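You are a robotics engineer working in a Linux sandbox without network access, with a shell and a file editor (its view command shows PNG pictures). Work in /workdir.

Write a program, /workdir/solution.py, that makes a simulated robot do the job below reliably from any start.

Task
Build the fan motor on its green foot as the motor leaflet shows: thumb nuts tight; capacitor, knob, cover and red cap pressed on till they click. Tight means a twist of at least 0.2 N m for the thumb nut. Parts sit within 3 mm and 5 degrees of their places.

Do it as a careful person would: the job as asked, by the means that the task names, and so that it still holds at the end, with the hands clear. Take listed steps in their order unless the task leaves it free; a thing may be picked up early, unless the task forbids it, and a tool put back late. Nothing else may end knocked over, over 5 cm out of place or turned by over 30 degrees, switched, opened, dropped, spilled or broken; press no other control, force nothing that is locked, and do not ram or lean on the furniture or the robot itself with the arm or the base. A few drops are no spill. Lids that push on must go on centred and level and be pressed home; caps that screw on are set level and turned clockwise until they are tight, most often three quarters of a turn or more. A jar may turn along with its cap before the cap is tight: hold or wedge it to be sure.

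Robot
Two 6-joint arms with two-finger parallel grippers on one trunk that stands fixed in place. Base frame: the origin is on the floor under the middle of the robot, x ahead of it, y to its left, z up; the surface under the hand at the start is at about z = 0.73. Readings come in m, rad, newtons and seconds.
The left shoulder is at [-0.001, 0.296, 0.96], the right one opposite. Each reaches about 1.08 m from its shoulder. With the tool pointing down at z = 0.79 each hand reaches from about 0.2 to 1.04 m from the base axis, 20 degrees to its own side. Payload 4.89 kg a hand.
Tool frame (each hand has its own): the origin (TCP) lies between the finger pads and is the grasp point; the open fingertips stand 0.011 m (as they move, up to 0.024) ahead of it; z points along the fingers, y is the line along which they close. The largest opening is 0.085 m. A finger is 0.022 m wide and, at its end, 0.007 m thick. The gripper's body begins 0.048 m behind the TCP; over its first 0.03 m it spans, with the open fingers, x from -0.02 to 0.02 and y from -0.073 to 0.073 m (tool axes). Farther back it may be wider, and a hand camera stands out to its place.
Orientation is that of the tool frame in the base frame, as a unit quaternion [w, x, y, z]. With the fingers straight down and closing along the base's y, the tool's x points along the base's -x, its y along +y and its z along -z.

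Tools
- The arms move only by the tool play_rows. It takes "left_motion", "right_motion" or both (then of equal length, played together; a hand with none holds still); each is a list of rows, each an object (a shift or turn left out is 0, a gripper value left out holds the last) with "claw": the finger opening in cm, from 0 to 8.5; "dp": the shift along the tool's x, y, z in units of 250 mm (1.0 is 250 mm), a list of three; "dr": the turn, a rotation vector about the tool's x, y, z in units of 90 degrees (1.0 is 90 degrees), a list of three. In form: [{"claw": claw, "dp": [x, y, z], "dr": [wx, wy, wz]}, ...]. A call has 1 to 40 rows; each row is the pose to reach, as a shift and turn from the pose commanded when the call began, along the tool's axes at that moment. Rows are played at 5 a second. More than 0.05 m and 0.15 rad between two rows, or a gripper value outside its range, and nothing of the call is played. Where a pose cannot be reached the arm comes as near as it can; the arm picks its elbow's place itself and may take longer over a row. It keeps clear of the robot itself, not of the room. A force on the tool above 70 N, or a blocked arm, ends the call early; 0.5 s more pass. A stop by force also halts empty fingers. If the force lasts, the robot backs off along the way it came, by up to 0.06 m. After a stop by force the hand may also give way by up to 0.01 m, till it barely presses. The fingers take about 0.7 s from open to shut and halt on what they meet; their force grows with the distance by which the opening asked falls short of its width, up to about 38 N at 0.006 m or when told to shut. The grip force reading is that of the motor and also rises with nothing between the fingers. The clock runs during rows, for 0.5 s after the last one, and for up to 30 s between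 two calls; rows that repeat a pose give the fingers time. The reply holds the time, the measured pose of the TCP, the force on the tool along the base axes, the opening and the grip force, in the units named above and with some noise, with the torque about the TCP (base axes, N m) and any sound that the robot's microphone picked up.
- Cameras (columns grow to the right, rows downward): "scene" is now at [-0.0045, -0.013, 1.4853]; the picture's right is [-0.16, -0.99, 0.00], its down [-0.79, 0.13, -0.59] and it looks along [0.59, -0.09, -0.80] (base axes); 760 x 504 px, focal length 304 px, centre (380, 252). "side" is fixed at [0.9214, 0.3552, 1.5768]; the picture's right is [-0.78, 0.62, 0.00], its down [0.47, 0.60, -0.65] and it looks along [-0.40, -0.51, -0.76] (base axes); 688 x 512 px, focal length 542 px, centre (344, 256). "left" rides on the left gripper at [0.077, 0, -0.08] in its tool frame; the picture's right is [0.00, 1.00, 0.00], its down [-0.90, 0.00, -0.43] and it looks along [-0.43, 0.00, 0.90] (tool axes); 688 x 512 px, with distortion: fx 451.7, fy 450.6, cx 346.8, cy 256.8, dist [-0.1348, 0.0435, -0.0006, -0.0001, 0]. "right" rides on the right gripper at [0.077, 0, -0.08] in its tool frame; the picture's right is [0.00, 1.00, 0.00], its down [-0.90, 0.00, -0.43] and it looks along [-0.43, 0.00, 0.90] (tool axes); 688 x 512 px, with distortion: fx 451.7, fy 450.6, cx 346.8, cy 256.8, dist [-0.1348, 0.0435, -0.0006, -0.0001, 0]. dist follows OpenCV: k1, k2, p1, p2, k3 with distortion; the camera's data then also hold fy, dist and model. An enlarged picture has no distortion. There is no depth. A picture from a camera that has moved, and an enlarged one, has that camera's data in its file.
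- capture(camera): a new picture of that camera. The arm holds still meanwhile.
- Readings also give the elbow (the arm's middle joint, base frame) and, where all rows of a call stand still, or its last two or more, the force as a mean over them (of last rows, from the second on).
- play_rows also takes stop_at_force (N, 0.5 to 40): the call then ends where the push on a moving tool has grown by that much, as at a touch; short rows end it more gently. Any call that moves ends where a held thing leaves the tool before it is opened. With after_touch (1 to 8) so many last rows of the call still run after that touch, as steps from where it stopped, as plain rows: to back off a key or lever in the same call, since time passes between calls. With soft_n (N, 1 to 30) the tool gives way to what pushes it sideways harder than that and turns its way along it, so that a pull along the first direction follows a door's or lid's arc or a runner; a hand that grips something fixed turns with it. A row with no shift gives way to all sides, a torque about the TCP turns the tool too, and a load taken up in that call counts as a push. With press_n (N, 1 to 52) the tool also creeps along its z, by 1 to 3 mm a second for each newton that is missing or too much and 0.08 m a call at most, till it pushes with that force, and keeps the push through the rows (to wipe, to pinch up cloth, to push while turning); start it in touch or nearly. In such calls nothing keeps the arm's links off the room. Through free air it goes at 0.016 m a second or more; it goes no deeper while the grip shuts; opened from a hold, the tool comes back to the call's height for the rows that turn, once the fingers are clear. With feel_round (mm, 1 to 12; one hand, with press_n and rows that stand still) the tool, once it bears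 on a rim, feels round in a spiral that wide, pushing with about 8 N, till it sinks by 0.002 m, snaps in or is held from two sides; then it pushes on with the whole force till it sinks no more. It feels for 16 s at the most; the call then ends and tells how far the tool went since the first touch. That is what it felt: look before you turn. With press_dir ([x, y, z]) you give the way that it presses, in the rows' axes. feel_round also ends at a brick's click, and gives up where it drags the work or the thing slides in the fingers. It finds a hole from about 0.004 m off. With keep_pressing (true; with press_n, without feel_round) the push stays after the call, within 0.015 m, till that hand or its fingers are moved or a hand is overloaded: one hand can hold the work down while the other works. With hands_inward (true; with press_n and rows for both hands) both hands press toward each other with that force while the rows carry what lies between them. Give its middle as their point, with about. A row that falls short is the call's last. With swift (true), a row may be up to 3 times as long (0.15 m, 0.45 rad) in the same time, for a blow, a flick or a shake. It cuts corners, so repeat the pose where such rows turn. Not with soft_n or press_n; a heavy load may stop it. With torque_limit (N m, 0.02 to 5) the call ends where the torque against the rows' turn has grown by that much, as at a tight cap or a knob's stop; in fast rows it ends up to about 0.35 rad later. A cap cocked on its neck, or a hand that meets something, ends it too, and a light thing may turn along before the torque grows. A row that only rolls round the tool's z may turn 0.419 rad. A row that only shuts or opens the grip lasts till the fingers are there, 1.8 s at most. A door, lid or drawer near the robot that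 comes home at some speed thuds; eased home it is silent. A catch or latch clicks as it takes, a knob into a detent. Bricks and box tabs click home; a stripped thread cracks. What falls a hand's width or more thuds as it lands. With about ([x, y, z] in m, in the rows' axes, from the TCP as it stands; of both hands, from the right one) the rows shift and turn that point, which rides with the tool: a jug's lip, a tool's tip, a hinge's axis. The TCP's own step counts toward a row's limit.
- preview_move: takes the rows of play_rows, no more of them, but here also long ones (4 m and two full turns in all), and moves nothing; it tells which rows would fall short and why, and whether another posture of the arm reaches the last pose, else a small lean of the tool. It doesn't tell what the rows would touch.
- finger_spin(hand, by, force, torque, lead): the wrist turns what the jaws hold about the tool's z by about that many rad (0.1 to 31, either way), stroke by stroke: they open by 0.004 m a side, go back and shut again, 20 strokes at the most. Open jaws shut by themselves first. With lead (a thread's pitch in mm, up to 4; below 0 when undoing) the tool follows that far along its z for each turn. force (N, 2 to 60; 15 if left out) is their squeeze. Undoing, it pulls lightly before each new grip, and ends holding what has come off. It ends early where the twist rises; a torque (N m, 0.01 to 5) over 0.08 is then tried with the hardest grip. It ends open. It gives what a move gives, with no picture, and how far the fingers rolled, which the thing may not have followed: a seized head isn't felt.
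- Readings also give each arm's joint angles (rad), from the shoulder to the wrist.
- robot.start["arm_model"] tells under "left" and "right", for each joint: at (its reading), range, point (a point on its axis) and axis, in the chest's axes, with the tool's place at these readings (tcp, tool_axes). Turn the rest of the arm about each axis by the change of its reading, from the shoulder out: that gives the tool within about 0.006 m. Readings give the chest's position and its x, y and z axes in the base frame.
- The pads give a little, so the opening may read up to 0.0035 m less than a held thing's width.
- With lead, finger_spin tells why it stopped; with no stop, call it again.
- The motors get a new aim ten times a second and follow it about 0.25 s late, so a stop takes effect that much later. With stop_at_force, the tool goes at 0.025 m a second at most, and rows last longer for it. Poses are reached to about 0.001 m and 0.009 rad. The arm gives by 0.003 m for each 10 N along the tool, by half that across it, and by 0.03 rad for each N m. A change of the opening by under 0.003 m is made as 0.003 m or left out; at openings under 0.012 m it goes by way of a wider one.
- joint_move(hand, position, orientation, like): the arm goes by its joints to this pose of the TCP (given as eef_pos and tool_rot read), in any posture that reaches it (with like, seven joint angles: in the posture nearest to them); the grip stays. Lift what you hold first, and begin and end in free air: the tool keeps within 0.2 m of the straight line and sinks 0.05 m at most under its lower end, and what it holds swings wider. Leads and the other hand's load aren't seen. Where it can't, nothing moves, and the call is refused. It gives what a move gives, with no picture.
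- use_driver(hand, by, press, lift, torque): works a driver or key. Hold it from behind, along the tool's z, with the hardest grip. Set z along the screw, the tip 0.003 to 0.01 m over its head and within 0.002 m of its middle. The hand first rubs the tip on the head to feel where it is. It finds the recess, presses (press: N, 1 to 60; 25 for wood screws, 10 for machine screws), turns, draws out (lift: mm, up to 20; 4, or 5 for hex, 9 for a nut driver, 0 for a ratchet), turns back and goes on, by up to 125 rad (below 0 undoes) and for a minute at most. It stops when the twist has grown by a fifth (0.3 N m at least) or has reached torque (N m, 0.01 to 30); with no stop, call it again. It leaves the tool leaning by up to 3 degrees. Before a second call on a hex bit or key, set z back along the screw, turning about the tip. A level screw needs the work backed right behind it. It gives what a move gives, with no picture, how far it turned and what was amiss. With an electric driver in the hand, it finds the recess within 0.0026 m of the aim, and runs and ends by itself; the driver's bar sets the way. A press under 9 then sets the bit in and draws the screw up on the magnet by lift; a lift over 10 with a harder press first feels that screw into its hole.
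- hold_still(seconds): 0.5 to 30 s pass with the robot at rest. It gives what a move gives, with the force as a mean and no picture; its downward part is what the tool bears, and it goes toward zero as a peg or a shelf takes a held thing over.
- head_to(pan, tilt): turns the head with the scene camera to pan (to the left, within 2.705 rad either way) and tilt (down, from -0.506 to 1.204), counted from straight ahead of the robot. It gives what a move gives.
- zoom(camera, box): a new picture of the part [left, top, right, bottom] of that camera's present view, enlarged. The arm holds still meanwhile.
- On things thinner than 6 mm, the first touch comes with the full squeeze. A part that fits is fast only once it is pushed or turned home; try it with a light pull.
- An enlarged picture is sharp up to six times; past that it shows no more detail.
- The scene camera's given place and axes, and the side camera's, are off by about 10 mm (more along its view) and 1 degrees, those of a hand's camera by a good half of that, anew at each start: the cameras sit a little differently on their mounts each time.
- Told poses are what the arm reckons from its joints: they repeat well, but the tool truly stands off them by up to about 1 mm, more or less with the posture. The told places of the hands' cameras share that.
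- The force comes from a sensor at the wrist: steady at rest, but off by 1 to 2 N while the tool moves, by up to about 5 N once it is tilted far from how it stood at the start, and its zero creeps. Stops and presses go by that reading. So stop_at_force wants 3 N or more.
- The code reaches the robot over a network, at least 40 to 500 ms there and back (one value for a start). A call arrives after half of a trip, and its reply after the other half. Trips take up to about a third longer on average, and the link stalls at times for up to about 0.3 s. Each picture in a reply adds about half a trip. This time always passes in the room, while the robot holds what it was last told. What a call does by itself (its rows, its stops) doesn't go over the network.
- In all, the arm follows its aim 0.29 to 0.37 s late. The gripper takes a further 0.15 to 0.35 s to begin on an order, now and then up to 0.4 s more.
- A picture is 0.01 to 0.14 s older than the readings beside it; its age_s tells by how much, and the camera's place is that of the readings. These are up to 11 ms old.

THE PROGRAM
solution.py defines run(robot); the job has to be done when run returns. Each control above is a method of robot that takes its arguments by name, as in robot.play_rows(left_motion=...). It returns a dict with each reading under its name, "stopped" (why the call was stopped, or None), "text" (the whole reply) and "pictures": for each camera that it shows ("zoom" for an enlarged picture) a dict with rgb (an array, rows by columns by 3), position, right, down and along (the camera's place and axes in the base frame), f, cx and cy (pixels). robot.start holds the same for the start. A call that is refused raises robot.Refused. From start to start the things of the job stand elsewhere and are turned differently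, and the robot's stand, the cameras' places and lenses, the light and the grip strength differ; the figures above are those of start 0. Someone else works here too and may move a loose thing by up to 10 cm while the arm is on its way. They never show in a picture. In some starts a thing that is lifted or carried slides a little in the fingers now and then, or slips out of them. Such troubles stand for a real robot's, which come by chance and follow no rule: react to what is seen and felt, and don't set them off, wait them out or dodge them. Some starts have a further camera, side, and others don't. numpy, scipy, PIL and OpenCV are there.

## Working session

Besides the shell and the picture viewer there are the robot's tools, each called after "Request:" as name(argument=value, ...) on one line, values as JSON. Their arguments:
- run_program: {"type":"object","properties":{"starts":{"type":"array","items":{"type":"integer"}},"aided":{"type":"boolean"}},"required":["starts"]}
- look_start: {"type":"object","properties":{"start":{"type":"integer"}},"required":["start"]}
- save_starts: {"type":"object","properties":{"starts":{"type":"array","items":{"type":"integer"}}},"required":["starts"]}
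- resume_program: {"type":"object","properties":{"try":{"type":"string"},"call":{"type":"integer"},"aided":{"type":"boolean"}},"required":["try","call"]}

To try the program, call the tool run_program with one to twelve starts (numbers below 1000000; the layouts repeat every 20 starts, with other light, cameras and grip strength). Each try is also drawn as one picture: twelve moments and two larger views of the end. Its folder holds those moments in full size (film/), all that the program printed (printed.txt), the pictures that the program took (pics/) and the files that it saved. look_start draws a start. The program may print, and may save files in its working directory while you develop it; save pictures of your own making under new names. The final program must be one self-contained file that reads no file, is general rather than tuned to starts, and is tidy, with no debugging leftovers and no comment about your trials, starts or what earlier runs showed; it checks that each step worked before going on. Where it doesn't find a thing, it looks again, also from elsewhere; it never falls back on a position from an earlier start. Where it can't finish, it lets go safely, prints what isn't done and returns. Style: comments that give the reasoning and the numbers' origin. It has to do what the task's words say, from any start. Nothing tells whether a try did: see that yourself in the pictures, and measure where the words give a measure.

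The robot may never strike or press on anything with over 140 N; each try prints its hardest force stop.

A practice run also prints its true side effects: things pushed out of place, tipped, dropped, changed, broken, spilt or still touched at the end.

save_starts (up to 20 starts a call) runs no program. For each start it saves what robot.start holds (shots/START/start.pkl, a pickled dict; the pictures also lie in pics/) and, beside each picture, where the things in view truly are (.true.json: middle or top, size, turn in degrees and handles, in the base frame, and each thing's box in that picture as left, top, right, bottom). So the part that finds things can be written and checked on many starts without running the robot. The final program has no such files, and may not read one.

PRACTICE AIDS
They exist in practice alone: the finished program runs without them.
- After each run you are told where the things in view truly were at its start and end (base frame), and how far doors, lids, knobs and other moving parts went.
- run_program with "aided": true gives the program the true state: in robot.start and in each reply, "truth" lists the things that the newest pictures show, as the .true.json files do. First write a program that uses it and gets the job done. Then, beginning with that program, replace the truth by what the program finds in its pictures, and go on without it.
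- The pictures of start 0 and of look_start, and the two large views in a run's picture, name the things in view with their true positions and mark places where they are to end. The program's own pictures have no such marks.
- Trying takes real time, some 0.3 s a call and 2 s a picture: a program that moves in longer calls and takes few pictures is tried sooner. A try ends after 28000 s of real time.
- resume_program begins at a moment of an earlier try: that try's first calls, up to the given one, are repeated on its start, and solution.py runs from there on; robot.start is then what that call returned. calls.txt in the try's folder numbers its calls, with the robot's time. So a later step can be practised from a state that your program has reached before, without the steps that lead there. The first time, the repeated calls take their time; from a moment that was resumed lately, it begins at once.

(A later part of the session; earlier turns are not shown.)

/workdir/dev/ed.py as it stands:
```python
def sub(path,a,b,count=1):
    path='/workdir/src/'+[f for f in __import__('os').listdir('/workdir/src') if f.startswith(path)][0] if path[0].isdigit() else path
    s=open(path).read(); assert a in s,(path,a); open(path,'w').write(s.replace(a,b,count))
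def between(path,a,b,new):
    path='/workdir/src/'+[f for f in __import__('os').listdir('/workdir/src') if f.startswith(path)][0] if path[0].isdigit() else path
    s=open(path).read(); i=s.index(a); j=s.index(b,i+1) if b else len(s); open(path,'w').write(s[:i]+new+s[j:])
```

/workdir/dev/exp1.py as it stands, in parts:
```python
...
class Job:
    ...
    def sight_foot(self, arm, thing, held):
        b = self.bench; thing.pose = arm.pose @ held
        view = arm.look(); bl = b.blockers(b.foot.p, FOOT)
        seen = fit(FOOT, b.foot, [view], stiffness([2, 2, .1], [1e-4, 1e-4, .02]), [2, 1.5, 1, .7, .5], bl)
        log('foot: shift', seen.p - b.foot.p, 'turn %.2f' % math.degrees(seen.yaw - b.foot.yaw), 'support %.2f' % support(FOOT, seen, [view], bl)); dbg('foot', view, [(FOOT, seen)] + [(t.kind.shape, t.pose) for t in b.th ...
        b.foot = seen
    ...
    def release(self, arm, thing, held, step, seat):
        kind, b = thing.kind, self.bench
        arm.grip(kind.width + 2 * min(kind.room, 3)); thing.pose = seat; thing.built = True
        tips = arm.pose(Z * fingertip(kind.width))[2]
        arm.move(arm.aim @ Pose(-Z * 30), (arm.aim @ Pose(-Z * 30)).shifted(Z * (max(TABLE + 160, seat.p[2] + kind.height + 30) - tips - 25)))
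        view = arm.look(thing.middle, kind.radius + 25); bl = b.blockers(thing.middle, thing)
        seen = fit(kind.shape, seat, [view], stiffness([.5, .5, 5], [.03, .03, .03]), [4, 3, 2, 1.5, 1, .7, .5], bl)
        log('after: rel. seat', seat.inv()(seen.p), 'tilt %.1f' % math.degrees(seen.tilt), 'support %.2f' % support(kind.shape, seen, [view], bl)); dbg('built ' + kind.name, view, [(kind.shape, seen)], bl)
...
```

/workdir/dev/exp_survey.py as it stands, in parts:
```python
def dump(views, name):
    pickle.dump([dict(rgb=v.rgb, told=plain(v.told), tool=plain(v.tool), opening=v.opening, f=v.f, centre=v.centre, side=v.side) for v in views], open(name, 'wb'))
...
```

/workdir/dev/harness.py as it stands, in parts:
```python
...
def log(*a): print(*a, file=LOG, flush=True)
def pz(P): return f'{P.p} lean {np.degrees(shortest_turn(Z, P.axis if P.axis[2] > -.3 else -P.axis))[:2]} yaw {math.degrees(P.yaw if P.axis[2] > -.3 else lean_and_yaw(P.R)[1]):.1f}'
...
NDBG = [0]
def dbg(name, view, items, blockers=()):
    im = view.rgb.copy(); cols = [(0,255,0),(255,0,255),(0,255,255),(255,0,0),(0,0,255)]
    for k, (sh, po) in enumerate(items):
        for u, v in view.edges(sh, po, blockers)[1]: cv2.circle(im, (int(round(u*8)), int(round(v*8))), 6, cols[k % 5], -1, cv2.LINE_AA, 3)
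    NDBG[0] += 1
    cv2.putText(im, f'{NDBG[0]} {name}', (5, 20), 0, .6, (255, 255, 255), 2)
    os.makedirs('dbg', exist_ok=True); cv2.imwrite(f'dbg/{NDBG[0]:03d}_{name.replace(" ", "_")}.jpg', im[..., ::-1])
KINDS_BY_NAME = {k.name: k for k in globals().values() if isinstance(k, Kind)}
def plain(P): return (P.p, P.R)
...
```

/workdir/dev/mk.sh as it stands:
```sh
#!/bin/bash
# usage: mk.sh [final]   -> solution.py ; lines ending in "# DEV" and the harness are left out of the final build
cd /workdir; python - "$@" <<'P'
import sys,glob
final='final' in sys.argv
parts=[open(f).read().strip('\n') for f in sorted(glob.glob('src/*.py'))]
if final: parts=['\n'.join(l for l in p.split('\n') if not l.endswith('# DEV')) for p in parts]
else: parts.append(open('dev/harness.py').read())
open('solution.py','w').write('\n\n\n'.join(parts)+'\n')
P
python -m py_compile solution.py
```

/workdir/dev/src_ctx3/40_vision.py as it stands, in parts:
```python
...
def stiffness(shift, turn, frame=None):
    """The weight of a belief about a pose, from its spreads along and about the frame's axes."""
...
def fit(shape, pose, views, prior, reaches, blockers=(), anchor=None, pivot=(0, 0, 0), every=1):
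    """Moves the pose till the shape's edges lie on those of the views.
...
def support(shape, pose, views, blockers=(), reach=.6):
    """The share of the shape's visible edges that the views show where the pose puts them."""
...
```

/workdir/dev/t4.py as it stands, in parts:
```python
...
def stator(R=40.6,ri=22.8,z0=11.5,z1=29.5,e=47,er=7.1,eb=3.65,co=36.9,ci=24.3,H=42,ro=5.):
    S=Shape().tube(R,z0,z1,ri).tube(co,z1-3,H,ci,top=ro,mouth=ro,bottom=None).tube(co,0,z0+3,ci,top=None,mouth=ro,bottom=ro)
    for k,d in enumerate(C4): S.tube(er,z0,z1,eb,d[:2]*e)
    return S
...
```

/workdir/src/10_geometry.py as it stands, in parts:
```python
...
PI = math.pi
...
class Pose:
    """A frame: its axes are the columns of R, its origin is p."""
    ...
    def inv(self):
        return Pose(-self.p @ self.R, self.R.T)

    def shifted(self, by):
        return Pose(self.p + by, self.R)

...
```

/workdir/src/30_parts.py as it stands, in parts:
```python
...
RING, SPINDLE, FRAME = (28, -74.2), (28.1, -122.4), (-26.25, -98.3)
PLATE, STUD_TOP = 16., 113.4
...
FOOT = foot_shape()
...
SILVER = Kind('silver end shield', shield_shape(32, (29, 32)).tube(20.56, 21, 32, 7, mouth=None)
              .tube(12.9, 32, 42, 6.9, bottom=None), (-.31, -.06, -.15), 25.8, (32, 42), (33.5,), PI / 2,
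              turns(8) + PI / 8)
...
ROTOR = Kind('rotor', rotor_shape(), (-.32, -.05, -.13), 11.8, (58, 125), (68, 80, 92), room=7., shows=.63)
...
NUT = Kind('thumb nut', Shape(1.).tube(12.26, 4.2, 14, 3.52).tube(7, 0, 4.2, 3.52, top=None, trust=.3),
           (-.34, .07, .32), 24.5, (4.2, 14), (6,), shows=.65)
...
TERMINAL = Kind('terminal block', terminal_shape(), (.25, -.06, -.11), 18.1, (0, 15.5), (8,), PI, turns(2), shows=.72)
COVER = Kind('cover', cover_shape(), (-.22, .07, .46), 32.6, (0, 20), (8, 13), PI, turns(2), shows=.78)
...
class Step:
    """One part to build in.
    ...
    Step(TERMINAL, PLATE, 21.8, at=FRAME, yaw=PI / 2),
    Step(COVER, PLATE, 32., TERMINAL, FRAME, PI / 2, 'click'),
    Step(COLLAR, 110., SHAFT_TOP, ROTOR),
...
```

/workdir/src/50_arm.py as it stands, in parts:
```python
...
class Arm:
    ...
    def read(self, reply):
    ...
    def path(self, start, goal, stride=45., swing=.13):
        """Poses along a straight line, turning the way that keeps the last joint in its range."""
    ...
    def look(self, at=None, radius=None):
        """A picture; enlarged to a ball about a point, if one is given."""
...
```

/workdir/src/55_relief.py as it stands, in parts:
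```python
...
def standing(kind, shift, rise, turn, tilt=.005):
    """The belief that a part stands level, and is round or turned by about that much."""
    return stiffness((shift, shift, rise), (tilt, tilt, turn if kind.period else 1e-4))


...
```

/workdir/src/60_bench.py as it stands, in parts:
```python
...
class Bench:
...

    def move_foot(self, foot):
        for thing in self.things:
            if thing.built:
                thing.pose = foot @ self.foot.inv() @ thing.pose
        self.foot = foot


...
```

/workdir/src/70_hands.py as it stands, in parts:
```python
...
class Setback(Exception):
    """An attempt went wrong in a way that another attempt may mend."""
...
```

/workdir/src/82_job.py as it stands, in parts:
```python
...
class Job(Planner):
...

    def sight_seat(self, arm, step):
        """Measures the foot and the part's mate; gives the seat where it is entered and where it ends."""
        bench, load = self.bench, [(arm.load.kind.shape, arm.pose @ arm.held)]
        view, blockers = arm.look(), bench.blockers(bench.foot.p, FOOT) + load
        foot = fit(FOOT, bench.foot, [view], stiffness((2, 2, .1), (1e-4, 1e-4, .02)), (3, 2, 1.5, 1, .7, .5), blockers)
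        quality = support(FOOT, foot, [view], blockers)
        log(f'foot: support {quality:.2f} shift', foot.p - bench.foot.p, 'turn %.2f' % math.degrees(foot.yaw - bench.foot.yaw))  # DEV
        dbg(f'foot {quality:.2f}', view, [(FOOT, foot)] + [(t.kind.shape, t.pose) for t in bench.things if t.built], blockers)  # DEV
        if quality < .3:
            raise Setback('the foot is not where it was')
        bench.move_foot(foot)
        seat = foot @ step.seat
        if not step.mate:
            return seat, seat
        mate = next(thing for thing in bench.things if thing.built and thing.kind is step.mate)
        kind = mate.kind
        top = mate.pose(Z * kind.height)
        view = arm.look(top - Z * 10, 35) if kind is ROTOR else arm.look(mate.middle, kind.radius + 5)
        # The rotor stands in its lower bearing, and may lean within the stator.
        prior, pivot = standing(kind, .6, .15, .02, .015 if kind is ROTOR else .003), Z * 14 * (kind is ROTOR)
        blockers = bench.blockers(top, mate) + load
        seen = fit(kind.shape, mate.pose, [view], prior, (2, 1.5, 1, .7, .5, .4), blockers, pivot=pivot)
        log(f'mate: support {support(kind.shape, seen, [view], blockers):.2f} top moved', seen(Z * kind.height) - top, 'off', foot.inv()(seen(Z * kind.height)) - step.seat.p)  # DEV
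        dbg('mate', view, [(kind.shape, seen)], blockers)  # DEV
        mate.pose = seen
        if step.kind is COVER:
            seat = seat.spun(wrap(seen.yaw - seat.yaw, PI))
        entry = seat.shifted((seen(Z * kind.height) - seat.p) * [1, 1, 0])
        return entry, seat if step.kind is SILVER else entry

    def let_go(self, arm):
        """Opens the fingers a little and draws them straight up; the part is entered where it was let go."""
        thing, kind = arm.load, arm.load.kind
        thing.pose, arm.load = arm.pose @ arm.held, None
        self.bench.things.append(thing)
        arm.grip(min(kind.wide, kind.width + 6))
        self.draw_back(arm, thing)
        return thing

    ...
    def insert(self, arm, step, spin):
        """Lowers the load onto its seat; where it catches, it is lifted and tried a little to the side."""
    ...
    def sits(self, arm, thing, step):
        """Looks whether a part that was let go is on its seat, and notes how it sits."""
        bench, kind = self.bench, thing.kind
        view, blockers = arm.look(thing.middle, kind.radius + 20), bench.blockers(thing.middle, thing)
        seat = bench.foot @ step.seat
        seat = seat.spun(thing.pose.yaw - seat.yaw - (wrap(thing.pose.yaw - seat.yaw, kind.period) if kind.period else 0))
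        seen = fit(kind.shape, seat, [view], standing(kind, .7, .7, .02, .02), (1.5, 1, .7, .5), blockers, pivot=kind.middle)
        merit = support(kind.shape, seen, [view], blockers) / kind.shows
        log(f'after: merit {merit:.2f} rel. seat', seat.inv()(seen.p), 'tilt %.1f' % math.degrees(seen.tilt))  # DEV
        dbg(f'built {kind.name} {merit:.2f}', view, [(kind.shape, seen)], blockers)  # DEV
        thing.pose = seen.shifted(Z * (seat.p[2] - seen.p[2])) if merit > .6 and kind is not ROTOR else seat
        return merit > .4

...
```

```bash
cd /workdir; cp -r src dev/src_ctx4; cat >> src/20_shape.py <<'P'


class Assembly:
    """Shapes at poses in one frame, which move and are seen as one shape."""

    def __init__(self, parts):
        self.parts = parts

    def outline(self, eye, every=1):
        found = []
        for shape, pose in self.parts:
            points, tangents, weights = shape.outline(pose.inv()(eye), every)
            found.append((pose(points), tangents @ pose.R.T, weights))
        return [np.concatenate(column) for column in zip(*found)]

    def hides(self, points, eye, shrink):
        hidden = np.zeros(len(points), bool)
        for shape, pose in self.parts:
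            hidden[~hidden] = shape.hides(pose.inv()(points[~hidden]), pose.inv()(eye), shrink)
        return hidden
P
python - <<'P'
import sys; sys.path.insert(0,'dev')
from ed import *
sub('60','''    def move_foot(self, foot):''','''    def assembly(self):
        back = self.foot.inv()
        return Assembly([(FOOT, Pose())] + [(thing.kind.shape, back @ thing.pose) for thing in self.things if thing.built])

    def move_foot(self, foot):''')
between('82','    def sight_seat','    def let_go','''    def sight_foot(self, arm):
        """Measures where the foot is as the arm reckons in this posture; False if it isn't seen."""
        bench, view, assembly = self.bench, arm.look(), self.bench.assembly()
        load = [(arm.load.kind.shape, arm.pose @ arm.held)] if arm.load else []
        foot = fit(assembly, bench.foot, [view], stiffness((2, 2, .5), (1e-4, 1e-4, .02)), (3, 2, 1.5, 1, .7, .5), load,
                   every=2)
        quality = support(assembly, foot, [view], load)
        log(f'foot: support {quality:.2f} shift', foot.p - bench.foot.p, 'now', pz(foot))  # DEV
        dbg(f'foot {quality:.2f}', view, [(assembly, foot)], load)  # DEV
        if quality > .3:
            bench.move_foot(foot)
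        return quality > .3

    def sight_seat(self, arm, step):
        """Measures the foot and the part's mate; gives the seat where it is entered and where it ends."""
        if not self.sight_foot(arm):
            raise Setback('the foot is not where it was')
        bench, load = self.bench, [(arm.load.kind.shape, arm.pose @ arm.held)]
        seat = bench.foot @ step.seat
        if step.kind is NUT:
            top = seat.p + Z * step.entry
            view, blockers = arm.look(top, 30), bench.blockers(top, FOOT) + load
            foot = fit(FOOT, bench.foot, [view], stiffness((.5, .5, .05), 1e-4), (1, .7, .5, .4), blockers)
            log(f'stud: support {support(FOOT, foot, [view], blockers):.2f} moved', (foot.p - bench.foot.p) @ arm.pose.R)  # DEV
            dbg('stud', view, [(FOOT, foot)], blockers)  # DEV
            seat = foot @ step.seat
        if not step.mate:
            return seat, seat
        mate = next(thing for thing in bench.things if thing.built and thing.kind is step.mate)
        kind = mate.kind
        top = mate.pose(Z * kind.height)
        view = arm.look(top - Z * 10, 35) if kind is ROTOR else arm.look(mate.middle, kind.radius + 5)
        # The rotor stands in its lower bearing, and may lean within the stator.
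        prior, pivot = standing(kind, .6, .15, .02, .015 if kind is ROTOR else .003), Z * 14 * (kind is ROTOR)
        blockers = bench.blockers(top, mate) + load
        seen = fit(kind.shape, mate.pose, [view], prior, (2, 1.5, 1, .7, .5, .4), blockers, pivot=pivot)
        quality = support(kind.shape, seen, [view], blockers)
        log(f'mate: support {quality:.2f} top moved', seen(Z * kind.height) - top, 'off', bench.foot.inv()(seen(Z * kind.height)) - step.seat.p)  # DEV
        dbg('mate', view, [(kind.shape, seen)], blockers)  # DEV
        if quality > .25:
            mate.pose = seen
        entry = seat.shifted((mate.pose(Z * kind.height) - seat.p) * [1, 1, 0])
        return entry, seat if step.kind is SILVER else entry

''')
sub('30',"Step(COVER, PLATE, 32., TERMINAL, FRAME, PI / 2, 'click')","Step(COVER, PLATE, 32., at=FRAME, yaw=PI / 2, finish='click')")
sub('82',"standing(kind, .7, .7, .02, .02), (1.5, 1, .7, .5), blockers","standing(kind, 1., .7, .02, .02), (2, 1.5, 1, .7, .5), blockers")
sub('82',"thing.pose = seen.shifted(Z * (seat.p[2] - seen.p[2])) if merit > .6 and kind is not ROTOR else seat","thing.pose = seat")
s=open('dev/harness.py').read()
s=s.replace("KINDS_BY_NAME =","""    def nm(sh): return [(nm(a), plain(b)) for a, b in sh.parts] if isinstance(sh, Assembly) else 'FOOT' if sh is FOOT else next(k.name for k in KINDS_BY_NAME.values() if k.shape is sh)
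    if not name.startswith('examine'):
        os.makedirs('dbgv', exist_ok=True); v = view
        pickle.dump(dict(png=cv2.imencode('.png', v.rgb)[1], camera=plain(v.camera), tool=plain(v.tool), opening=v.opening, f=v.f, centre=v.centre, wood=v.arm.wood,
                         items=[(nm(a), plain(b)) for a, b in items], blockers=[(nm(a), plain(b)) for a, b in blockers]), open(f'dbgv/{NDBG[0]:03d}_{name.replace(" ", "_")}.pkl', 'wb'))
KINDS_BY_NAME =""",1)
open('dev/harness.py','w').write(s)
P
dev/mk.sh
```

```text
(no output)
```

Request:
run_program(starts=[1,2,4,5,6,7,8,9,10,11,12,13])

```text
start 1: the simulator could not run this start; take another

start 2: the simulator could not run this start; take another

start 4: the simulator could not run this start; take another

start 5: the simulator could not run this start; take another

start 6: the simulator could not run this start; take another

start 7: the simulator could not run this start; take another

start 8: the simulator could not run this start; take another

start 9: the simulator could not run this start; take another

start 10: the simulator could not run this start; take another

start 11: the simulator could not run this start; take another

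start 12: the simulator could not run this start; take another

start 13: the simulator could not run this start; take another
```

```bash
cd /workdir; ls runs | tail -14; for d in runs/019_*; do echo $d $(ls $d | wc -l) $(grep '^#' $d/log.txt | tail -1 | cut -c1-60); done; free -m; dmesg 2>/dev/null | tail -5; ps aux --sort=-rss | head -5 | cut -c1-150
```

```text
018_start0
018_start3
019_start1
019_start10
019_start11
019_start12
019_start13
019_start2
019_start4
019_start5
019_start6
019_start7
019_start8
019_start9
runs/019_start1 5 #68 [97s +0.9] zoom right
runs/019_start10 5 #68 [101s +1.2] zoom right
runs/019_start11 5 #68 [111s +1.1] zoom right
runs/019_start12 5 #68 [92s +1.2] zoom right
runs/019_start13 4 #68 [90s +0.9] zoom right
runs/019_start2 5 #68 [100s +1.0] zoom right
runs/019_start4 5 #68 [102s +1.0] zoom right
runs/019_start5 7 #68 [89s +0.9] zoom right
runs/019_start6 5 #68 [107s +1.8] zoom right
runs/019_start7 5 #68 [107s +0.9] zoom right
runs/019_start8 5 #68 [98s +1.4] zoom right
runs/019_start9 5 #68 [93s +0.9] zoom right
               total        used        free      shared  buff/cache   available
Mem:            3984         344        3608          13         253        3639
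Swap:              0           0           0
USER       PID %CPU %MEM    VSZ   RSS TTY      STAT START   TIME COMMAND
root         1  0.5  0.3  65944 13592 ?        S<Ll 01:05   1:23 /process_api --firecracker-init --addr 0.0.0.0:2024 --max-ws-buffer-size 32768 --bloc
agent    15109  0.0  0.1   7112  4208 ?        R    05:08   0:00 ps aux --sort=-rss
agent      445  0.0  0.0   6356  3576 ?        Ss   01:05   0:00 bash /dev/fd/3
```

```bash
cd /workdir; ls -la --time-style=full-iso runs/019_start5 runs/019_start1 | cut -c24-; tail -5 runs/019_start5/log.txt | cut -c1-150; tail -3 runs/019_start1/log.txt | cut -c1-150; cat runs/019_start1/printed.txt 2>/dev/null| tail; cat dev/vtools.py; cat dev/t13.py
```

```text
nt   4096 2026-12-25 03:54:20.567324339 +0000 .
nt   4096 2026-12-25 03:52:36.935328993 +0000 ..
nt   4096 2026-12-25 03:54:12.747324691 +0000 .link
nt   5606 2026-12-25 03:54:20.567324339 +0000 log.txt
nt   4096 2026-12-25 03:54:12.723011503 +0000 pics
nt      0 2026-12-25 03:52:35.382795413 +0000 printed.txt
nt 108285 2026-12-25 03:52:35.015620700 +0000 solution.py
nt   4096 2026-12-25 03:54:21.867324281 +0000 views



nt   4096 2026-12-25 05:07:23.823127492 +0000 .
nt   4096 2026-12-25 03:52:36.935328993 +0000 ..
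nt   4096 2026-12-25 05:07:24.170454423 +0000 .link
nt   7068 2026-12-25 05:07:23.823127492 +0000 log.txt
nt   4096 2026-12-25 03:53:31.109366999 +0000 pics
nt      0 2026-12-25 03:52:01.649005002 +0000 printed.txt
nt 108285 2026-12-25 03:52:01.291330594 +0000 solution.py
nt     77 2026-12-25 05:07:23.831127492 +0000 state_0.json
nt 284500 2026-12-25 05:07:23.823127492 +0000 state_0.pkl
nt   4096 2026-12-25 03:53:44.891325942 +0000 views
    bearing 0.96 [ 837.27 -244.41  730.  ] lean [-0.  0.] yaw 0.0 
    thumb nut 0.93 [424.55  44.1  730.  ] lean [-0.  0.] yaw -0.0 
    red cap 0.89 [417.02 122.71 730.  ] lean [-0.  0.] yaw 0.0 
    terminal block 0.77 [ 762.48 -236.43  729.82] lean [-0.  0.] yaw 49.8
== state 0 after call 68 t=96.1
#68 [97s +0.9] zoom right
adjust right 9 [0. 0. 0.] 0.0 foot 0.57 pads 0.86 [410.42  90.56 730.23] lean [ 0. -0.] yaw -0.0 [ -1.51   0.01 -12.34] [-0.31  0.07  0.31]
dump 1 survey
import sys,pickle,glob,json,os,time
def load_src(*names):
    g={}
    for f in sorted(glob.glob('/workdir/src/*.py')):
        if not names or any(os.path.basename(f).startswith(n) for n in names):
            exec(compile(open(f).read(),f,'exec'),g)
    return g
def draw(view,items,blockers=(),scale=1):
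    import cv2,numpy as np
    im=cv2.resize(view.rgb,None,fx=scale,fy=scale,interpolation=cv2.INTER_CUBIC) if scale!=1 else view.rgb.copy()
    cols=[(0,255,0),(255,0,255),(0,255,255),(255,0,0),(0,0,255)]
    for k,(sh,po) in enumerate(items):
        _,px,_,_,w=view.edges(sh,po,blockers)
        for u,v in (px+.5)*scale-.5: cv2.circle(im,(int(round(u*8)),int(round(v*8))),7,cols[k%5],-1,cv2.LINE_AA,3)
    return im
def sheet(ims,name,cols=2,size=None):
    import cv2,numpy as np
    size=size or (ims[0].shape[1],ims[0].shape[0])
    ims=[cv2.resize(i,size,interpolation=cv2.INTER_AREA) for i in ims]
    while len(ims)%cols: ims.append(ims[0]*0)
    cv2.imwrite('/workdir/pics/'+name+'.png',np.vstack([np.hstack(ims[i:i+cols]) for i in range(0,len(ims),cols)])[...,::-1])
def load_views(g,path):
    out=[]
    for d in pickle.load(open(path,'rb')):
        tool=g['Pose'](*d['tool']);told=g['Pose'](*d['told'])
        v=g['View'](d['rgb'],told,d['f'],d['centre'],[(g['hand_shape'](round(d['opening']),False),tool)])
        v.told,v.tool,v.opening,v.side=told,tool,d['opening'],d['side'];out.append(v)
    return out
def survey_of(g,r):
    M=pickle.load(open('/workdir/dev/mounts2.pkl','rb'))
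    if isinstance(r,int): r=[k for k in M if k.endswith('_start%d'%r)][-1]
    S=load_views(g,'/workdir/'+r+'/survey.pkl');P=g['Pose']
    mid=(M[r]['left'][0][0]+M[r]['right'][0][0])/2;mid[2]=730
    for v in S:
        b=mid-M[r][v.side][0][0]
        v.camera=(v.told@P(*M[r][v.side][1])).shifted(b);v.blockers=[(v.blockers[0][0],v.tool.shifted(b))]
    import types,numpy as np
    foot=P(mid,M[r]['right'][0][1]);gx,gy=np.meshgrid(np.arange(-200,200,5.),np.arange(-450,250,5.));pts=foot(np.column_stack([gx.ravel(),gy.ravel(),0*gx.ravel()]))
    for side in('left','right'):
        V=[v for v in S if v.side==side];arm=types.SimpleNamespace(wood=np.median(np.vstack([g['colours_at'](v,pts) for v in V]),0))
        for v in V: v.arm=arm
    return S,foot
def topmap(pts,foot,scale=.8,low=(-280,-640),high=(420,360)):
    import cv2,numpy as np
    H,W=int((high[0]-low[0])*scale),int((high[1]-low[1])*scale)
    im=np.zeros((H,W,3),np.uint8);pts=pts[np.argsort(pts[:,2])]
    col=cv2.applyColorMap(np.uint8(np.clip(np.sqrt(np.maximum(pts[:,2:]-730,0)/280),0,1)*255),cv2.COLORMAP_TURBO)[:,0,::-1]
    r=((high[0]-(pts[:,0]-foot.p[0]))*scale).astype(int);c=((high[1]-(pts[:,1]-foot.p[1]))*scale).astype(int)
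    ok=(r>=0)&(r<H-1)&(c>=0)&(c<W-1)
    for a,b in((0,0),(0,1),(1,0),(1,1)): im[r[ok]+a,c[ok]+b]=col[ok]
    return im
NAMES={'ball bearing':'bearing','wound stator':'stator','shaft sleeve':'sleeve','dust collar':'collar','fan wheel':'fan','shaft cap':'red cap'}
def truth_of(s):
    import numpy as np
    out=[]
    for f in glob.glob(f'/workdir/shots/{s%20}/pics/*.true.json'):
        for t in json.load(open(f))['things']:
            n=NAMES.get(t['name'],t['name']);c=np.array(t['centre'])*1000
            if not any(n==m and np.linalg.norm(c-d)<5 for m,d,_ in out): out.append((n,c,t['tilt']))
    return out
import sys;sys.path.insert(0,'dev')
from vtools import *
G=load_src('1','2','3','4','5','6');globals().update(G)
np.set_printoptions(precision=1,suppress=True,linewidth=200)
for s in sys.argv[1:]:
    S,foot=survey_of(G,int(s));T=truth_of(int(s));t=time.time()
    sv=Survey(S,foot.p+(-290,-620,0),foot.p+(420,380,0),300);t1=time.time()
    b=Bench();b.foot=foot;b.clutter=rel=sv.relief();b.forget(foot(FOOT_SKIN))
    left=b.identify(sv,[st.kind for st in STEPS])
    print(s,'missing',[k.name for k in left],f'{t1-t:.0f}+{time.time()-t1:.0f}s',' '.join(f'{th.merit:.2f}' for th in b.things))
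    for th in b.things:
        true=[x for x in T if x[0]==th.kind.name and norm(x[1]-th.middle)<9]
        tilt=math.degrees(th.pose.tilt)
        if (not true and th.kind not in(KNOB,COVER)) or (tilt>4 and abs(tilt-90)>3) or (true and abs(true[0][2]-tilt)>4): print('   ',th.kind.name,f'{th.merit:.2f}',th.middle,round(tilt),'TRUE',true)
    for k in dict.fromkeys(left):
        t=time.time();c=sorted(sv.candidates(k,False,b)+sv.candidates(k,True,b),key=first,reverse=True)
        print('  suspects',k.name,f'{time.time()-t:.0f}s',[(round(float(m),2),str(P(k.middle)),round(math.degrees(P.tilt))) for m,P in c[:4]],'TRUE',[x[1:] for x in T if x[0]==k.name and not any(norm(x[1]-th.middle)<9 for th in b.things)])
    pickle.dump((foot.p,foot.R,[(th.kind.name,th.pose.p,th.pose.R) for th in b.things],rel),open(f'dev/scene{s}.pkl','wb'))
```

Request:
run_program(starts=[1,2,6,7,8,9,12,13])

```text
start 1: the program crashed; ended at 279 s after 260 calls; force stops 0; side effects: none; picture: runs/020_start1/film.png
truly, at the start (base frame, m): black end shield middle [0.254, 0.227, 0.742], turned -99.0 degrees; ball bearing middle [0.304, -0.234, 0.745], turned 108.0 degrees; wound stator middle [0.266, 0.073, 0.751], turned 49.0 degrees; rotor middle [0.269, 0.321, 0.792], turned 141.0 degrees; shaft sleeve middle [0.326, -0.151, 0.745], turned 101.0 degrees; ball bearing middle [0.283, -0.036, 0.735], turned 140.0 degrees; silver end shield middle [0.395, 0.23, 0.751], turned 102.0 degrees; dust collar middle [0.544, -0.037, 0.734], turned 50.0 degrees; fan wheel middle [0.579, 0.343, 0.74], turned -167.0 degrees; terminal block middle [0.539, -0.224, 0.744], turned -44.0 degrees; thumb nut middle [0.34, -0.08, 0.742], turned -1.0 degrees; thumb nut middle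 [0.521, -0.273, 0.747], turned -67.0 degrees; thumb nut middle [0.326, -0.291, 0.747], turned -122.0 degrees; thumb nut middle [0.551, 0.128, 0.737], turned -88.0 degrees; shaft cap middle [0.567, 0.085, 0.736], turned -66.0 degrees; capacitor middle [0.242, -0.307, 0.742], turned 157.0 degrees
truly, at the end (base frame, m): black end shield middle [0.254, 0.227, 0.742], turned -99.0 degrees; ball bearing middle [0.304, -0.234, 0.745], turned 108.0 degrees; wound stator middle [0.266, 0.073, 0.751], turned 49.0 degrees; rotor middle [0.269, 0.321, 0.792], turned 141.0 degrees; shaft sleeve middle [0.326, -0.151, 0.745], turned 101.0 degrees; ball bearing middle [0.283, -0.036, 0.735], turned 140.0 degrees; silver end shield middle [0.395, 0.23, 0.751], turned 102.0 degrees; dust collar middle [0.544, -0.037, 0.734], turned 50.0 degrees; fan wheel middle [0.579, 0.343, 0.74], turned -167.0 degrees; terminal block middle [0.539, -0.224, 0.744], turned -44.0 degrees; thumb nut middle [0.34, -0.08, 0.742], turned -1.0 degrees; thumb nut middle [0.521, -0.273, 0.747], turned -67.0 degrees; thumb nut middle [0.326, -0.291, 0.747], turned -122.0 degrees; thumb nut middle [0.551, 0.128, 0.737], turned -88.0 degrees; shaft cap middle [0.567, 0.085, 0.736], turned -66.0 degrees; capacitor middle [0.242, -0.307, 0.742], turned 157.0 degrees
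Trying again: the left arm has no way to where it is needed.
Trying again: the left arm has no way to where it is needed.
Trying again: the left arm has no way to where it is needed.
Trying again: the left arm has no way to where it is needed.
Trying again: the left arm has no way to where it is needed.
Trying again: the left arm has no way to where it is needed.
Trying again: the left arm has no way to where it is needed.
Trying again: the left arm has no way to where it is needed.
Trying again: the left arm has no way to where it is needed.
Trying again: the left arm has no way to where it is needed.
Trying again: the left arm has no way to where it is needed.
Trying again: the left arm has no way to where it is needed.
Stopped: the black end shield could not be built in. Not built in: black end shield, bearing, stator, rotor, sleeve, bearing, silver end shield, thumb nut, thumb nut, thumb nut, thumb nut, knob, capacitor, terminal block, cover, collar, fan, red cap.
Traceback (most recent call last):
  File "solution.py", line 2042, in run
    job.park(arm)
    ~~~~~~~~^^^^^
  File "solution.py", line 1308, in park
    self.travel(arm, arm.rest)
    ~~~~~~~~~~~^^^^^^^^^^^^^^^
  File "solution.py", line 1340, in travel
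    raise Setback(f'the {arm.side} arm has no way to where it is needed')
<run_path>.Setback: the left arm has no way to where it is needed

start 2: the program ran to its end; ended at 1401 s after 938 calls; force stops 0; side effects: none; picture: runs/020_start2/film.png
truly, at the start (base frame, m): black end shield middle [0.437, 0.18, 0.742], turned 171.0 degrees; ball bearing middle [0.448, 0.081, 0.735], turned -42.0 degrees; wound stator middle [0.458, -0.015, 0.751], turned 137.0 degrees; rotor middle [0.547, 0.133, 0.792], turned -99.0 degrees; shaft sleeve middle [0.631, -0.209, 0.745], turned 139.0 degrees; ball bearing middle [0.697, -0.365, 0.741], turned -114.0 degrees; silver end shield middle [0.61, 0.3, 0.751], turned -101.0 degrees; dust collar middle [0.754, -0.035, 0.734], turned -106.0 degrees; fan wheel middle [0.784, 0.273, 0.74], turned -179.0 degrees; terminal block middle [0.565, -0.395, 0.738], turned 117.0 degrees; thumb nut middle [0.439, -0.196, 0.737], turned 36.0 degrees; thumb nut middle [0.678, -0.151, 0.747], turned -48.0 degrees; thumb nut middle [0.734, -0.205, 0.74], turned -113.0 degrees; thumb nut middle [0.758, 0.054, 0.737], turned 81.0 degrees; shaft cap middle [0.438, -0.325, 0.736], turned 143.0 degrees; capacitor middle [0.753, -0.131, 0.742], turned 74.0 degrees
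truly, at the end (base frame, m): black end shield middle [0.611, 0.04, 0.768], turned 180.0 degrees; ball bearing middle [0.611, 0.04, 0.766], turned -72.0 degrees; wound stator middle [0.61, 0.04, 0.789], turned 89.0 degrees; rotor middle [0.611, 0.039, 0.814], turned -114.0 degrees; shaft sleeve middle [0.611, 0.039, 0.809], turned -164.0 degrees; ball bearing middle [0.611, 0.04, 0.819], turned 130.0 degrees; silver end shield middle [0.611, 0.04, 0.819], turned 180.0 degrees; dust collar middle [0.611, 0.039, 0.844], turned -92.0 degrees; fan wheel middle [0.609, 0.042, 0.858], turned 125.0 degrees; terminal block middle [0.584, -0.058, 0.754], turned -90.0 degrees; thumb nut middle [0.643, 0.007, 0.837], turned -4.0 degrees; thumb nut middle [0.577, 0.007, 0.837], turned 13.0 degrees; thumb nut middle [0.577, 0.073, 0.837], turned -159.0 degrees; thumb nut middle [0.643, 0.073, 0.837], turned -10.0 degrees; shaft cap middle [0.611, 0.039, 0.875], turned 157.0 degrees; capacitor middle [0.638, -0.034, 0.772], turned 135.0 degrees
The fan motor is built.

start 6: the program ran to its end; ended at 7422 s after 4075 calls; force stops 0; side effects: none; picture: runs/020_start6/film.png
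truly, at the start (base frame, m): black end shield middle [0.43, 0.157, 0.742], turned 76.0 degrees; ball bearing middle [0.512, -0.257, 0.745], turned -150.0 degrees; wound stator middle [0.689, 0.119, 0.751], turned -92.0 degrees; rotor middle [0.44, 0.059, 0.792], turned -56.0 degrees; shaft sleeve middle [0.404, -0.127, 0.735], turned 163.0 degrees; ball bearing middle [0.532, -0.179, 0.745], turned 93.0 degrees; silver end shield middle [0.487, 0.288, 0.751], turned -145.0 degrees; dust collar middle [0.378, -0.081, 0.734], turned 76.0 degrees; fan wheel middle [0.673, 0.316, 0.74], turned -87.0 degrees; terminal block middle [0.798, -0.228, 0.738], turned -48.0 degrees; thumb nut middle [0.673, 0.013, 0.737], turned -50.0 degrees; thumb nut middle [0.534, -0.358, 0.737], turned 21.0 degrees; thumb nut middle [0.381, -0.172, 0.737], turned 176.0 degrees; thumb nut middle [0.78, -0.283, 0.737], turned 18.0 degrees; shaft cap middle [0.405, -0.33, 0.736], turned -105.0 degrees; capacitor middle [0.438, -0.055, 0.742], turned 47.0 degrees
truly, at the end (base frame, m): black end shield middle [0.56, 0.09, 0.768], turned 90.0 degrees; ball bearing middle [0.559, 0.09, 0.819], turned -136.0 degrees; wound stator middle [0.56, 0.09, 0.789], turned -180.0 degrees; rotor middle [0.56, 0.09, 0.814], turned -71.0 degrees; shaft sleeve middle [0.559, 0.089, 0.809], turned -152.0 degrees; ball bearing middle [0.559, 0.09, 0.766], turned 108.0 degrees; silver end shield middle [0.56, 0.09, 0.819], turned -180.0 degrees; dust collar middle [0.378, -0.081, 0.734], turned 76.0 degrees; fan wheel middle [0.673, 0.316, 0.74], turned -87.0 degrees; terminal block middle [0.798, -0.228, 0.738], turned -48.0 degrees; thumb nut middle [0.593, 0.123, 0.837], turned -103.0 degrees;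 thumb nut middle [0.527, 0.123, 0.837], turned 4.0 degrees; thumb nut middle [0.527, 0.057, 0.837], turned -151.0 degrees; thumb nut middle [0.58, 0.039, 0.758], turned 11.0 degrees; shaft cap middle [0.405, -0.33, 0.736], turned -105.0 degrees; capacitor middle [0.438, -0.055, 0.742], turned 47.0 degrees
Trying again: the thumb nut is not in the fingers.
Trying again: no way was found to take the thumb nut.
Trying again: no thumb nut was found.
Trying again: no thumb nut was found.
Trying again: no thumb nut was found.
Trying again: no thumb nut was found.
Trying again: no thumb nut was found.
Trying again: no thumb nut was found.
Trying again: no way was found to take the thumb nut.
Trying again: no thumb nut was found.
Trying again: no thumb nut was found.
Trying again: no thumb nut was found.
Trying again: no thumb nut was found.
Trying again: no way was found to take the thumb nut.
Stopped: the thumb nut could not be built in. Not built in: thumb nut, knob, capacitor, terminal block, cover, collar, fan, red cap.

start 7: the program ran to its end; ended at 6638 s after 4185 calls; force stops 0; side effects: none; picture: runs/020_start7/film.png
truly, at the start (base frame, m): black end shield middle [0.358, 0.045, 0.742], turned 52.0 degrees; ball bearing middle [0.345, -0.154, 0.735], turned -115.0 degrees; wound stator middle [0.346, 0.225, 0.751], turned -83.0 degrees; rotor middle [0.626, 0.057, 0.803], turned -97.0 degrees; shaft sleeve middle [0.699, -0.438, 0.735], turned 88.0 degrees; ball bearing middle [0.592, -0.188, 0.744], turned 107.0 degrees; silver end shield middle [0.459, 0.181, 0.751], turned 2.0 degrees; dust collar middle [0.47, -0.455, 0.734], turned 132.0 degrees; fan wheel middle [0.702, 0.173, 0.74], turned -86.0 degrees; terminal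 block middle [0.317, -0.077, 0.738], turned 18.0 degrees; thumb nut middle [0.331, -0.255, 0.737], turned 106.0 degrees; thumb nut middle [0.506, -0.335, 0.747], turned -98.0 degrees; thumb nut middle [0.413, -0.152, 0.737], turned 148.0 degrees; thumb nut middle [0.457, -0.353, 0.747], turned 74.0 degrees; shaft cap middle [0.664, -0.173, 0.736], turned 173.0 degrees; capacitor middle [0.653, -0.066, 0.742], turned -77.0 degrees
truly, at the end (base frame, m): black end shield middle [0.51, -0.01, 0.768], turned 0.0 degrees; ball bearing middle [0.51, -0.01, 0.819], turned -100.0 degrees; wound stator middle [0.511, -0.01, 0.789], turned 180.0 degrees; rotor middle [0.51, -0.01, 0.814], turned -161.0 degrees; shaft sleeve middle [0.51, -0.011, 0.809], turned 136.0 degrees; ball bearing middle [0.51, -0.01, 0.766], turned -18.0 degrees; silver end shield middle [0.51, -0.009, 0.819], turned 0.0 degrees; dust collar middle [0.47, -0.455, 0.734], turned 132.0 degrees; fan wheel middle [0.702, 0.173, 0.74], turned -86.0 degrees; terminal block middle [0.317, -0.077, 0.738], turned 18.0 degrees; thumb nut middle [0.477, -0.043, 0.837], turned 58.0 degrees; thumb nut middle [0.477, 0.023, 0.837], turned -119.0 degrees; thumb nut middle [0.543, 0.023, 0.837], turned 141.0 degrees; thumb nut middle [0.543, -0.043, 0.837], turned 20.0 degrees; shaft cap middle [0.664, -0.173, 0.736], turned 173.0 degrees; capacitor middle [0.653, -0.066, 0.742], turned -77.0 degrees
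Trying again: the rotor would not go onto its seat.
Trying again: the sleeve is not in the fingers.
Trying again: no knob was found.
Trying again: no knob was found.
Trying again: no knob was found.
Trying again: no knob was found.
Trying again: no knob was found.
Trying again: no knob was found.
Trying again: no knob was found.
Trying again: no knob was found.
Trying again: no knob was found.
Trying again: no knob was found.
Trying again: no knob was found.
Trying again: no knob was found.
Stopped: the knob could not be built in. Not built in: knob, capacitor, terminal block, cover, collar, fan, red cap.

start 8: the program ran to its end; ended at 289 s after 167 calls; force stops 0; side effects: motor stator is still touched; picture: runs/020_start8/film.png
truly, at the start (base frame, m): black end shield middle [0.272, 0.133, 0.742], turned -80.0 degrees; ball bearing middle [0.228, -0.315, 0.735], turned -157.0 degrees; wound stator middle [0.264, 0.274, 0.751], turned -84.0 degrees; rotor middle [0.594, 0.152, 0.751], turned 24.0 degrees; shaft sleeve middle [0.195, 0.044, 0.735], turned -11.0 degrees; ball bearing middle [0.355, -0.152, 0.745], turned -105.0 degrees; silver end shield middle [0.379, 0.259, 0.751], turned -101.0 degrees; dust collar middle [0.648, -0.208, 0.734], turned -59.0 degrees; fan wheel middle [0.51, 0.312, 0.74], turned -90.0 degrees; terminal block middle [0.396, -0.361, 0.738], turned 134.0 degrees; thumb nut middle [0.238, -0.025, 0.737], turned 92.0 degrees; thumb nut middle [0.226, -0.138, 0.737], turned 30.0 degrees; thumb nut middle [0.268, 0.044, 0.737], turned 127.0 degrees; thumb nut middle [0.539, 0.001, 0.737], turned -111.0 degrees; shaft cap middle [0.457, -0.1, 0.746], turned -156.0 degrees; capacitor middle [0.543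, -0.28, 0.748], turned -117.0 degrees
truly, at the end (base frame, m): black end shield middle [0.41, 0.09, 0.768], turned -180.0 degrees; ball bearing middle [0.228, -0.315, 0.735], turned -157.0 degrees; wound stator middle [0.42, -0.521, 1.137], turned -180.0 degrees; rotor middle [0.594, 0.152, 0.751], turned 24.0 degrees; shaft sleeve middle [0.195, 0.044, 0.735], turned -11.0 degrees; ball bearing middle [0.409, 0.089, 0.766], turned -60.0 degrees; silver end shield middle [0.379, 0.259, 0.751], turned -101.0 degrees; dust collar middle [0.648, -0.208, 0.734], turned -59.0 degrees; fan wheel middle [0.51, 0.312, 0.74], turned -90.0 degrees; terminal block middle [0.396, -0.361, 0.738], turned 134.0 degrees; thumb nut middle [0.238, -0.025, 0.737], turned 92.0 degrees; thumb nut middle [0.226, -0.138, 0.737], turned 30.0 degrees; thumb nut middle [0.268, 0.044, 0.737], turned 127.0 degrees; thumb nut middle [0.539, 0.001, 0.737], turned -111.0 degrees; shaft cap middle [0.457, -0.1, 0.746], turned -156.0 degrees; capacitor middle [0.543, -0.28, 0.748], turned -117.0 degrees
Trying again: the right arm has no way to where it is needed.
Trying again: the right arm has no way to where it is needed.
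Trying again: the right arm has no way to where it is needed.
Trying again: the right arm has no way to where it is needed.
Trying again: the right arm has no way to where it is needed.
Trying again: the right arm has no way to where it is needed.
Trying again: the right arm has no way to where it is needed.
Trying again: the right arm has no way to where it is needed.
Trying again: the right arm has no way to where it is needed.
Trying again: the right arm has no way to where it is needed.
Trying again: the right arm has no way to where it is needed.
Trying again: the right arm has no way to where it is needed.
Stopped: the stator could not be built in. Not built in: stator, rotor, sleeve, bearing, silver end shield, thumb nut, thumb nut, thumb nut, thumb nut, knob, capacitor, terminal block, cover, collar, fan, red cap.

start 9: the program ran to its end; ended at 1326 s after 906 calls; force stops 0; side effects: none; picture: runs/020_start9/film.png
truly, at the start (base frame, m): black end shield middle [0.475, 0.082, 0.742], turned 149.0 degrees; ball bearing middle [0.775, -0.336, 0.735], turned -137.0 degrees; wound stator middle [0.449, 0.206, 0.751], turned -166.0 degrees; rotor middle [0.743, -0.14, 0.792], turned -26.0 degrees; shaft sleeve middle [0.416, -0.063, 0.735], turned 104.0 degrees; ball bearing middle [0.429, -0.274, 0.735], turned 156.0 degrees; silver end shield middle [0.563, 0.204, 0.751], turned -8.0 degrees; dust collar middle [0.493, -0.032, 0.734], turned -59.0 degrees; fan wheel middle [0.7, 0.235, 0.74], turned 88.0 degrees; terminal block middle [0.648, -0.381, 0.748], turned -121.0 degrees; thumb nut middle [0.445, -0.108, 0.737], turned -22.0 degrees; thumb nut middle [0.777, -0.418, 0.737], turned 76.0 degrees; thumb nut middle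 [0.621, -0.183, 0.741], turned 48.0 degrees; thumb nut middle [0.561, -0.202, 0.747], turned 110.0 degrees; shaft cap middle [0.421, -0.325, 0.736], turned -5.0 degrees; capacitor middle [0.452, -0.158, 0.742], turned -102.0 degrees
truly, at the end (base frame, m): black end shield middle [0.61, -0.01, 0.768], turned -180.0 degrees; ball bearing middle [0.61, -0.01, 0.766], turned -123.0 degrees; wound stator middle [0.61, -0.011, 0.789], turned 180.0 degrees; rotor middle [0.61, -0.01, 0.814], turned -11.0 degrees; shaft sleeve middle [0.61, -0.01, 0.809], turned 119.0 degrees; ball bearing middle [0.61, -0.01, 0.819], turned -131.0 degrees; silver end shield middle [0.611, -0.01, 0.819], turned 0.0 degrees; dust collar middle [0.493, -0.032, 0.734], turned -59.0 degrees; fan wheel middle [0.7, 0.235, 0.74], turned 88.0 degrees; terminal block middle [0.636, -0.294, 0.748], turned -121.0 degrees; thumb nut middle [0.577, -0.043, 0.837], turned 35.0 degrees; thumb nut middle [0.643, -0.043, 0.837], turned 43.0 degrees; thumb nut middle [0.643, 0.023, 0.837], turned -14.0 degrees; thumb nut middle [0.577, 0.023, 0.837], turned 51.0 degrees; shaft cap middle [0.421, -0.325, 0.736], turned -5.0 degrees; capacitor middle [0.638, -0.084, 0.774], turned 123.0 degrees
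Trying again: the bearing is not in the fingers.
Trying again: the stator is not in the fingers.
Trying again: the terminal block was not as it had been seen.
Trying again: no way was found to take the terminal block.
Trying again: no way was found to take the terminal block.
Trying again: no way was found to take the terminal block.
Trying again: no way was found to take the terminal block.
Trying again: no way was found to take the terminal block.
Trying again: no way was found to take the terminal block.
Trying again: no way was found to take the terminal block.
Trying again: no way was found to take the terminal block.
Trying again: no way was found to take the terminal block.
Trying again: no way was found to take the terminal block.
Trying again: no way was found to take the terminal block.
Stopped: the terminal block could not be built in. Not built in: terminal block, cover, collar, fan, red cap.

start 12: the program ran to its end; ended at 1197 s after 796 calls; force stops 0; side effects: none; picture: runs/020_start12/film.png
truly, at the start (base frame, m): black end shield middle [0.378, 0.036, 0.742], turned -98.0 degrees; ball bearing middle [0.324, -0.119, 0.735], turned -81.0 degrees; wound stator middle [0.325, 0.169, 0.751], turned 1.0 degrees; rotor middle [0.51, 0.089, 0.751], turned -98.0 degrees; shaft sleeve middle [0.463, -0.27, 0.745], turned 104.0 degrees; ball bearing middle [0.399, -0.38, 0.745], turned 17.0 degrees; silver end shield middle [0.487, 0.147, 0.751], turned 177.0 degrees; dust collar middle [0.322, -0.386, 0.734], turned 64.0 degrees; fan wheel middle [0.663, 0.186, 0.74], turned 71.0 degrees; terminal block middle [0.402, -0.125, 0.738], turned 60.0 degrees; thumb nut middle [0.543, -0.316, 0.747], turned -107.0 degrees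; thumb nut middle [0.669, -0.324, 0.737], turned -57.0 degrees; thumb nut middle [0.402, -0.211, 0.737], turned -73.0 degrees; thumb nut middle [0.33, -0.302, 0.737], turned -161.0 degrees; shaft cap middle [0.586, -0.434, 0.746], turned -170.0 degrees; capacitor middle [0.546, -0.467, 0.749], turned 8.0 degrees
truly, at the end (base frame, m): black end shield middle [0.509, -0.06, 0.768], turned -180.0 degrees; ball bearing middle [0.51, -0.06, 0.766], turned -51.0 degrees; wound stator middle [0.509, -0.06, 0.789], turned -90.0 degrees; rotor middle [0.51, -0.06, 0.814], turned 64.0 degrees; shaft sleeve middle [0.51, -0.059, 0.809], turned 104.0 degrees; ball bearing middle [0.51, -0.06, 0.819], turned 47.0 degrees; silver end shield middle [0.509, -0.06, 0.819], turned -180.0 degrees; dust collar middle [0.51, -0.06, 0.844], turned 94.0 degrees; fan wheel middle [0.512, -0.057, 0.858], turned 55.0 degrees; terminal block middle [0.484, -0.158, 0.754], turned 90.0 degrees; thumb nut middle [0.477, -0.093, 0.837], turned -111.0 degrees; thumb nut middle [0.543, -0.093, 0.837], turned -96.0 degrees; thumb nut middle [0.543, -0.027, 0.837], turned -54.0 degrees; thumb nut middle [0.477, -0.027, 0.837], turned -173.0 degrees; shaft cap middle [0.51, -0.06, 0.875], turned -110.0 degrees; capacitor middle [0.538, -0.134, 0.774], turned -135.0 degrees
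Trying again: the left arm has no way to where it is needed.
The fan motor is built.

start 13: the program ran to its end; ended at 1262 s after 925 calls; force stops 0; side effects: none; picture: runs/020_start13/film.png
truly, at the start (base frame, m): black end shield middle [0.498, 0.218, 0.742], turned 64.0 degrees; ball bearing middle [0.672, -0.207, 0.745], turned 65.0 degrees; wound stator middle [0.612, 0.235, 0.751], turned -91.0 degrees; rotor middle [0.869, 0.18, 0.767], turned 147.0 degrees; shaft sleeve middle [0.585, -0.208, 0.745], turned -168.0 degrees; ball bearing middle [0.918, -0.244, 0.735], turned 155.0 degrees; silver end shield middle [0.793, 0.03, 0.751], turned 104.0 degrees; dust collar middle [0.492, 0.06, 0.734], turned 10.0 degrees; fan wheel middle [0.755, 0.294, 0.74], turned -94.0 degrees; terminal block middle [0.476, -0.07, 0.738], turned -131.0 degrees; thumb nut middle [0.688, -0.283, 0.747], turned 16.0 degrees; thumb nut middle [0.779, -0.273, 0.747], turned -117.0 degrees; thumb nut middle [0.739, -0.168, 0.747], turned 144.0 degrees; thumb nut middle [0.549, 0.007, 0.737], turned -170.0 degrees; shaft cap middle [0.792, -0.06, 0.736], turned -50.0 degrees; capacitor middle [0.723, -0.338, 0.742], turned -120.0 degrees
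truly, at the end (base frame, m): black end shield middle [0.661, 0.09, 0.768], turned 90.0 degrees; ball bearing middle [0.66, 0.09, 0.766], turned 115.0 degrees; wound stator middle [0.66, 0.09, 0.789], turned -90.0 degrees; rotor middle [0.66, 0.09, 0.814], turned 112.0 degrees; shaft sleeve middle [0.661, 0.09, 0.809], turned 174.0 degrees; silver end shield middle [0.66, 0.09, 0.819], turned 90.0 degrees; dust collar middle [0.492, 0.06, 0.734], turned 10.0 degrees; fan wheel middle [0.755, 0.294, 0.74], turned -94.0 degrees; terminal block middle [0.476, -0.07, 0.738], turned -131.0 degrees; thumb nut middle [0.627, 0.123, 0.837], turned -26.0 degrees; thumb nut middle [0.693, 0.057, 0.837], turned 138.0 degrees; thumb nut middle [0.627, 0.057, 0.837], turned 99.0 degrees; thumb nut middle [0.693, 0.123, 0.837], turned 162.0 degrees; shaft cap middle [0.792, -0.06, 0.736], turned -50.0 degrees; capacitor middle [0.723, -0.341, 0.742], turned -117.0 degrees; terminal cover middle [0.486, -0.297, 0.741], turned -35.0 degrees
Trying again: the bearing is not in the fingers.
Trying again: the fingers met something on their way to the capacitor.
Trying again: the fingers met something on their way to the capacitor.
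Trying again: the fingers met something on their way to the capacitor.
Trying again: the fingers met something on their way to the capacitor.
Trying again: the fingers met something on their way to the capacitor.
Trying again: the fingers met something on their way to the capacitor.
Trying again: the fingers met something on their way to the capacitor.
Trying again: the fingers met something on their way to the capacitor.
Trying again: the fingers met something on their way to the capacitor.
Trying again: the fingers met something on their way to the capacitor.
Trying again: the fingers met something on their way to the capacitor.
Trying again: the fingers met something on their way to the capacitor.
Stopped: the capacitor could not be built in. Not built in: capacitor, terminal block, cover, collar, fan, red cap.
```

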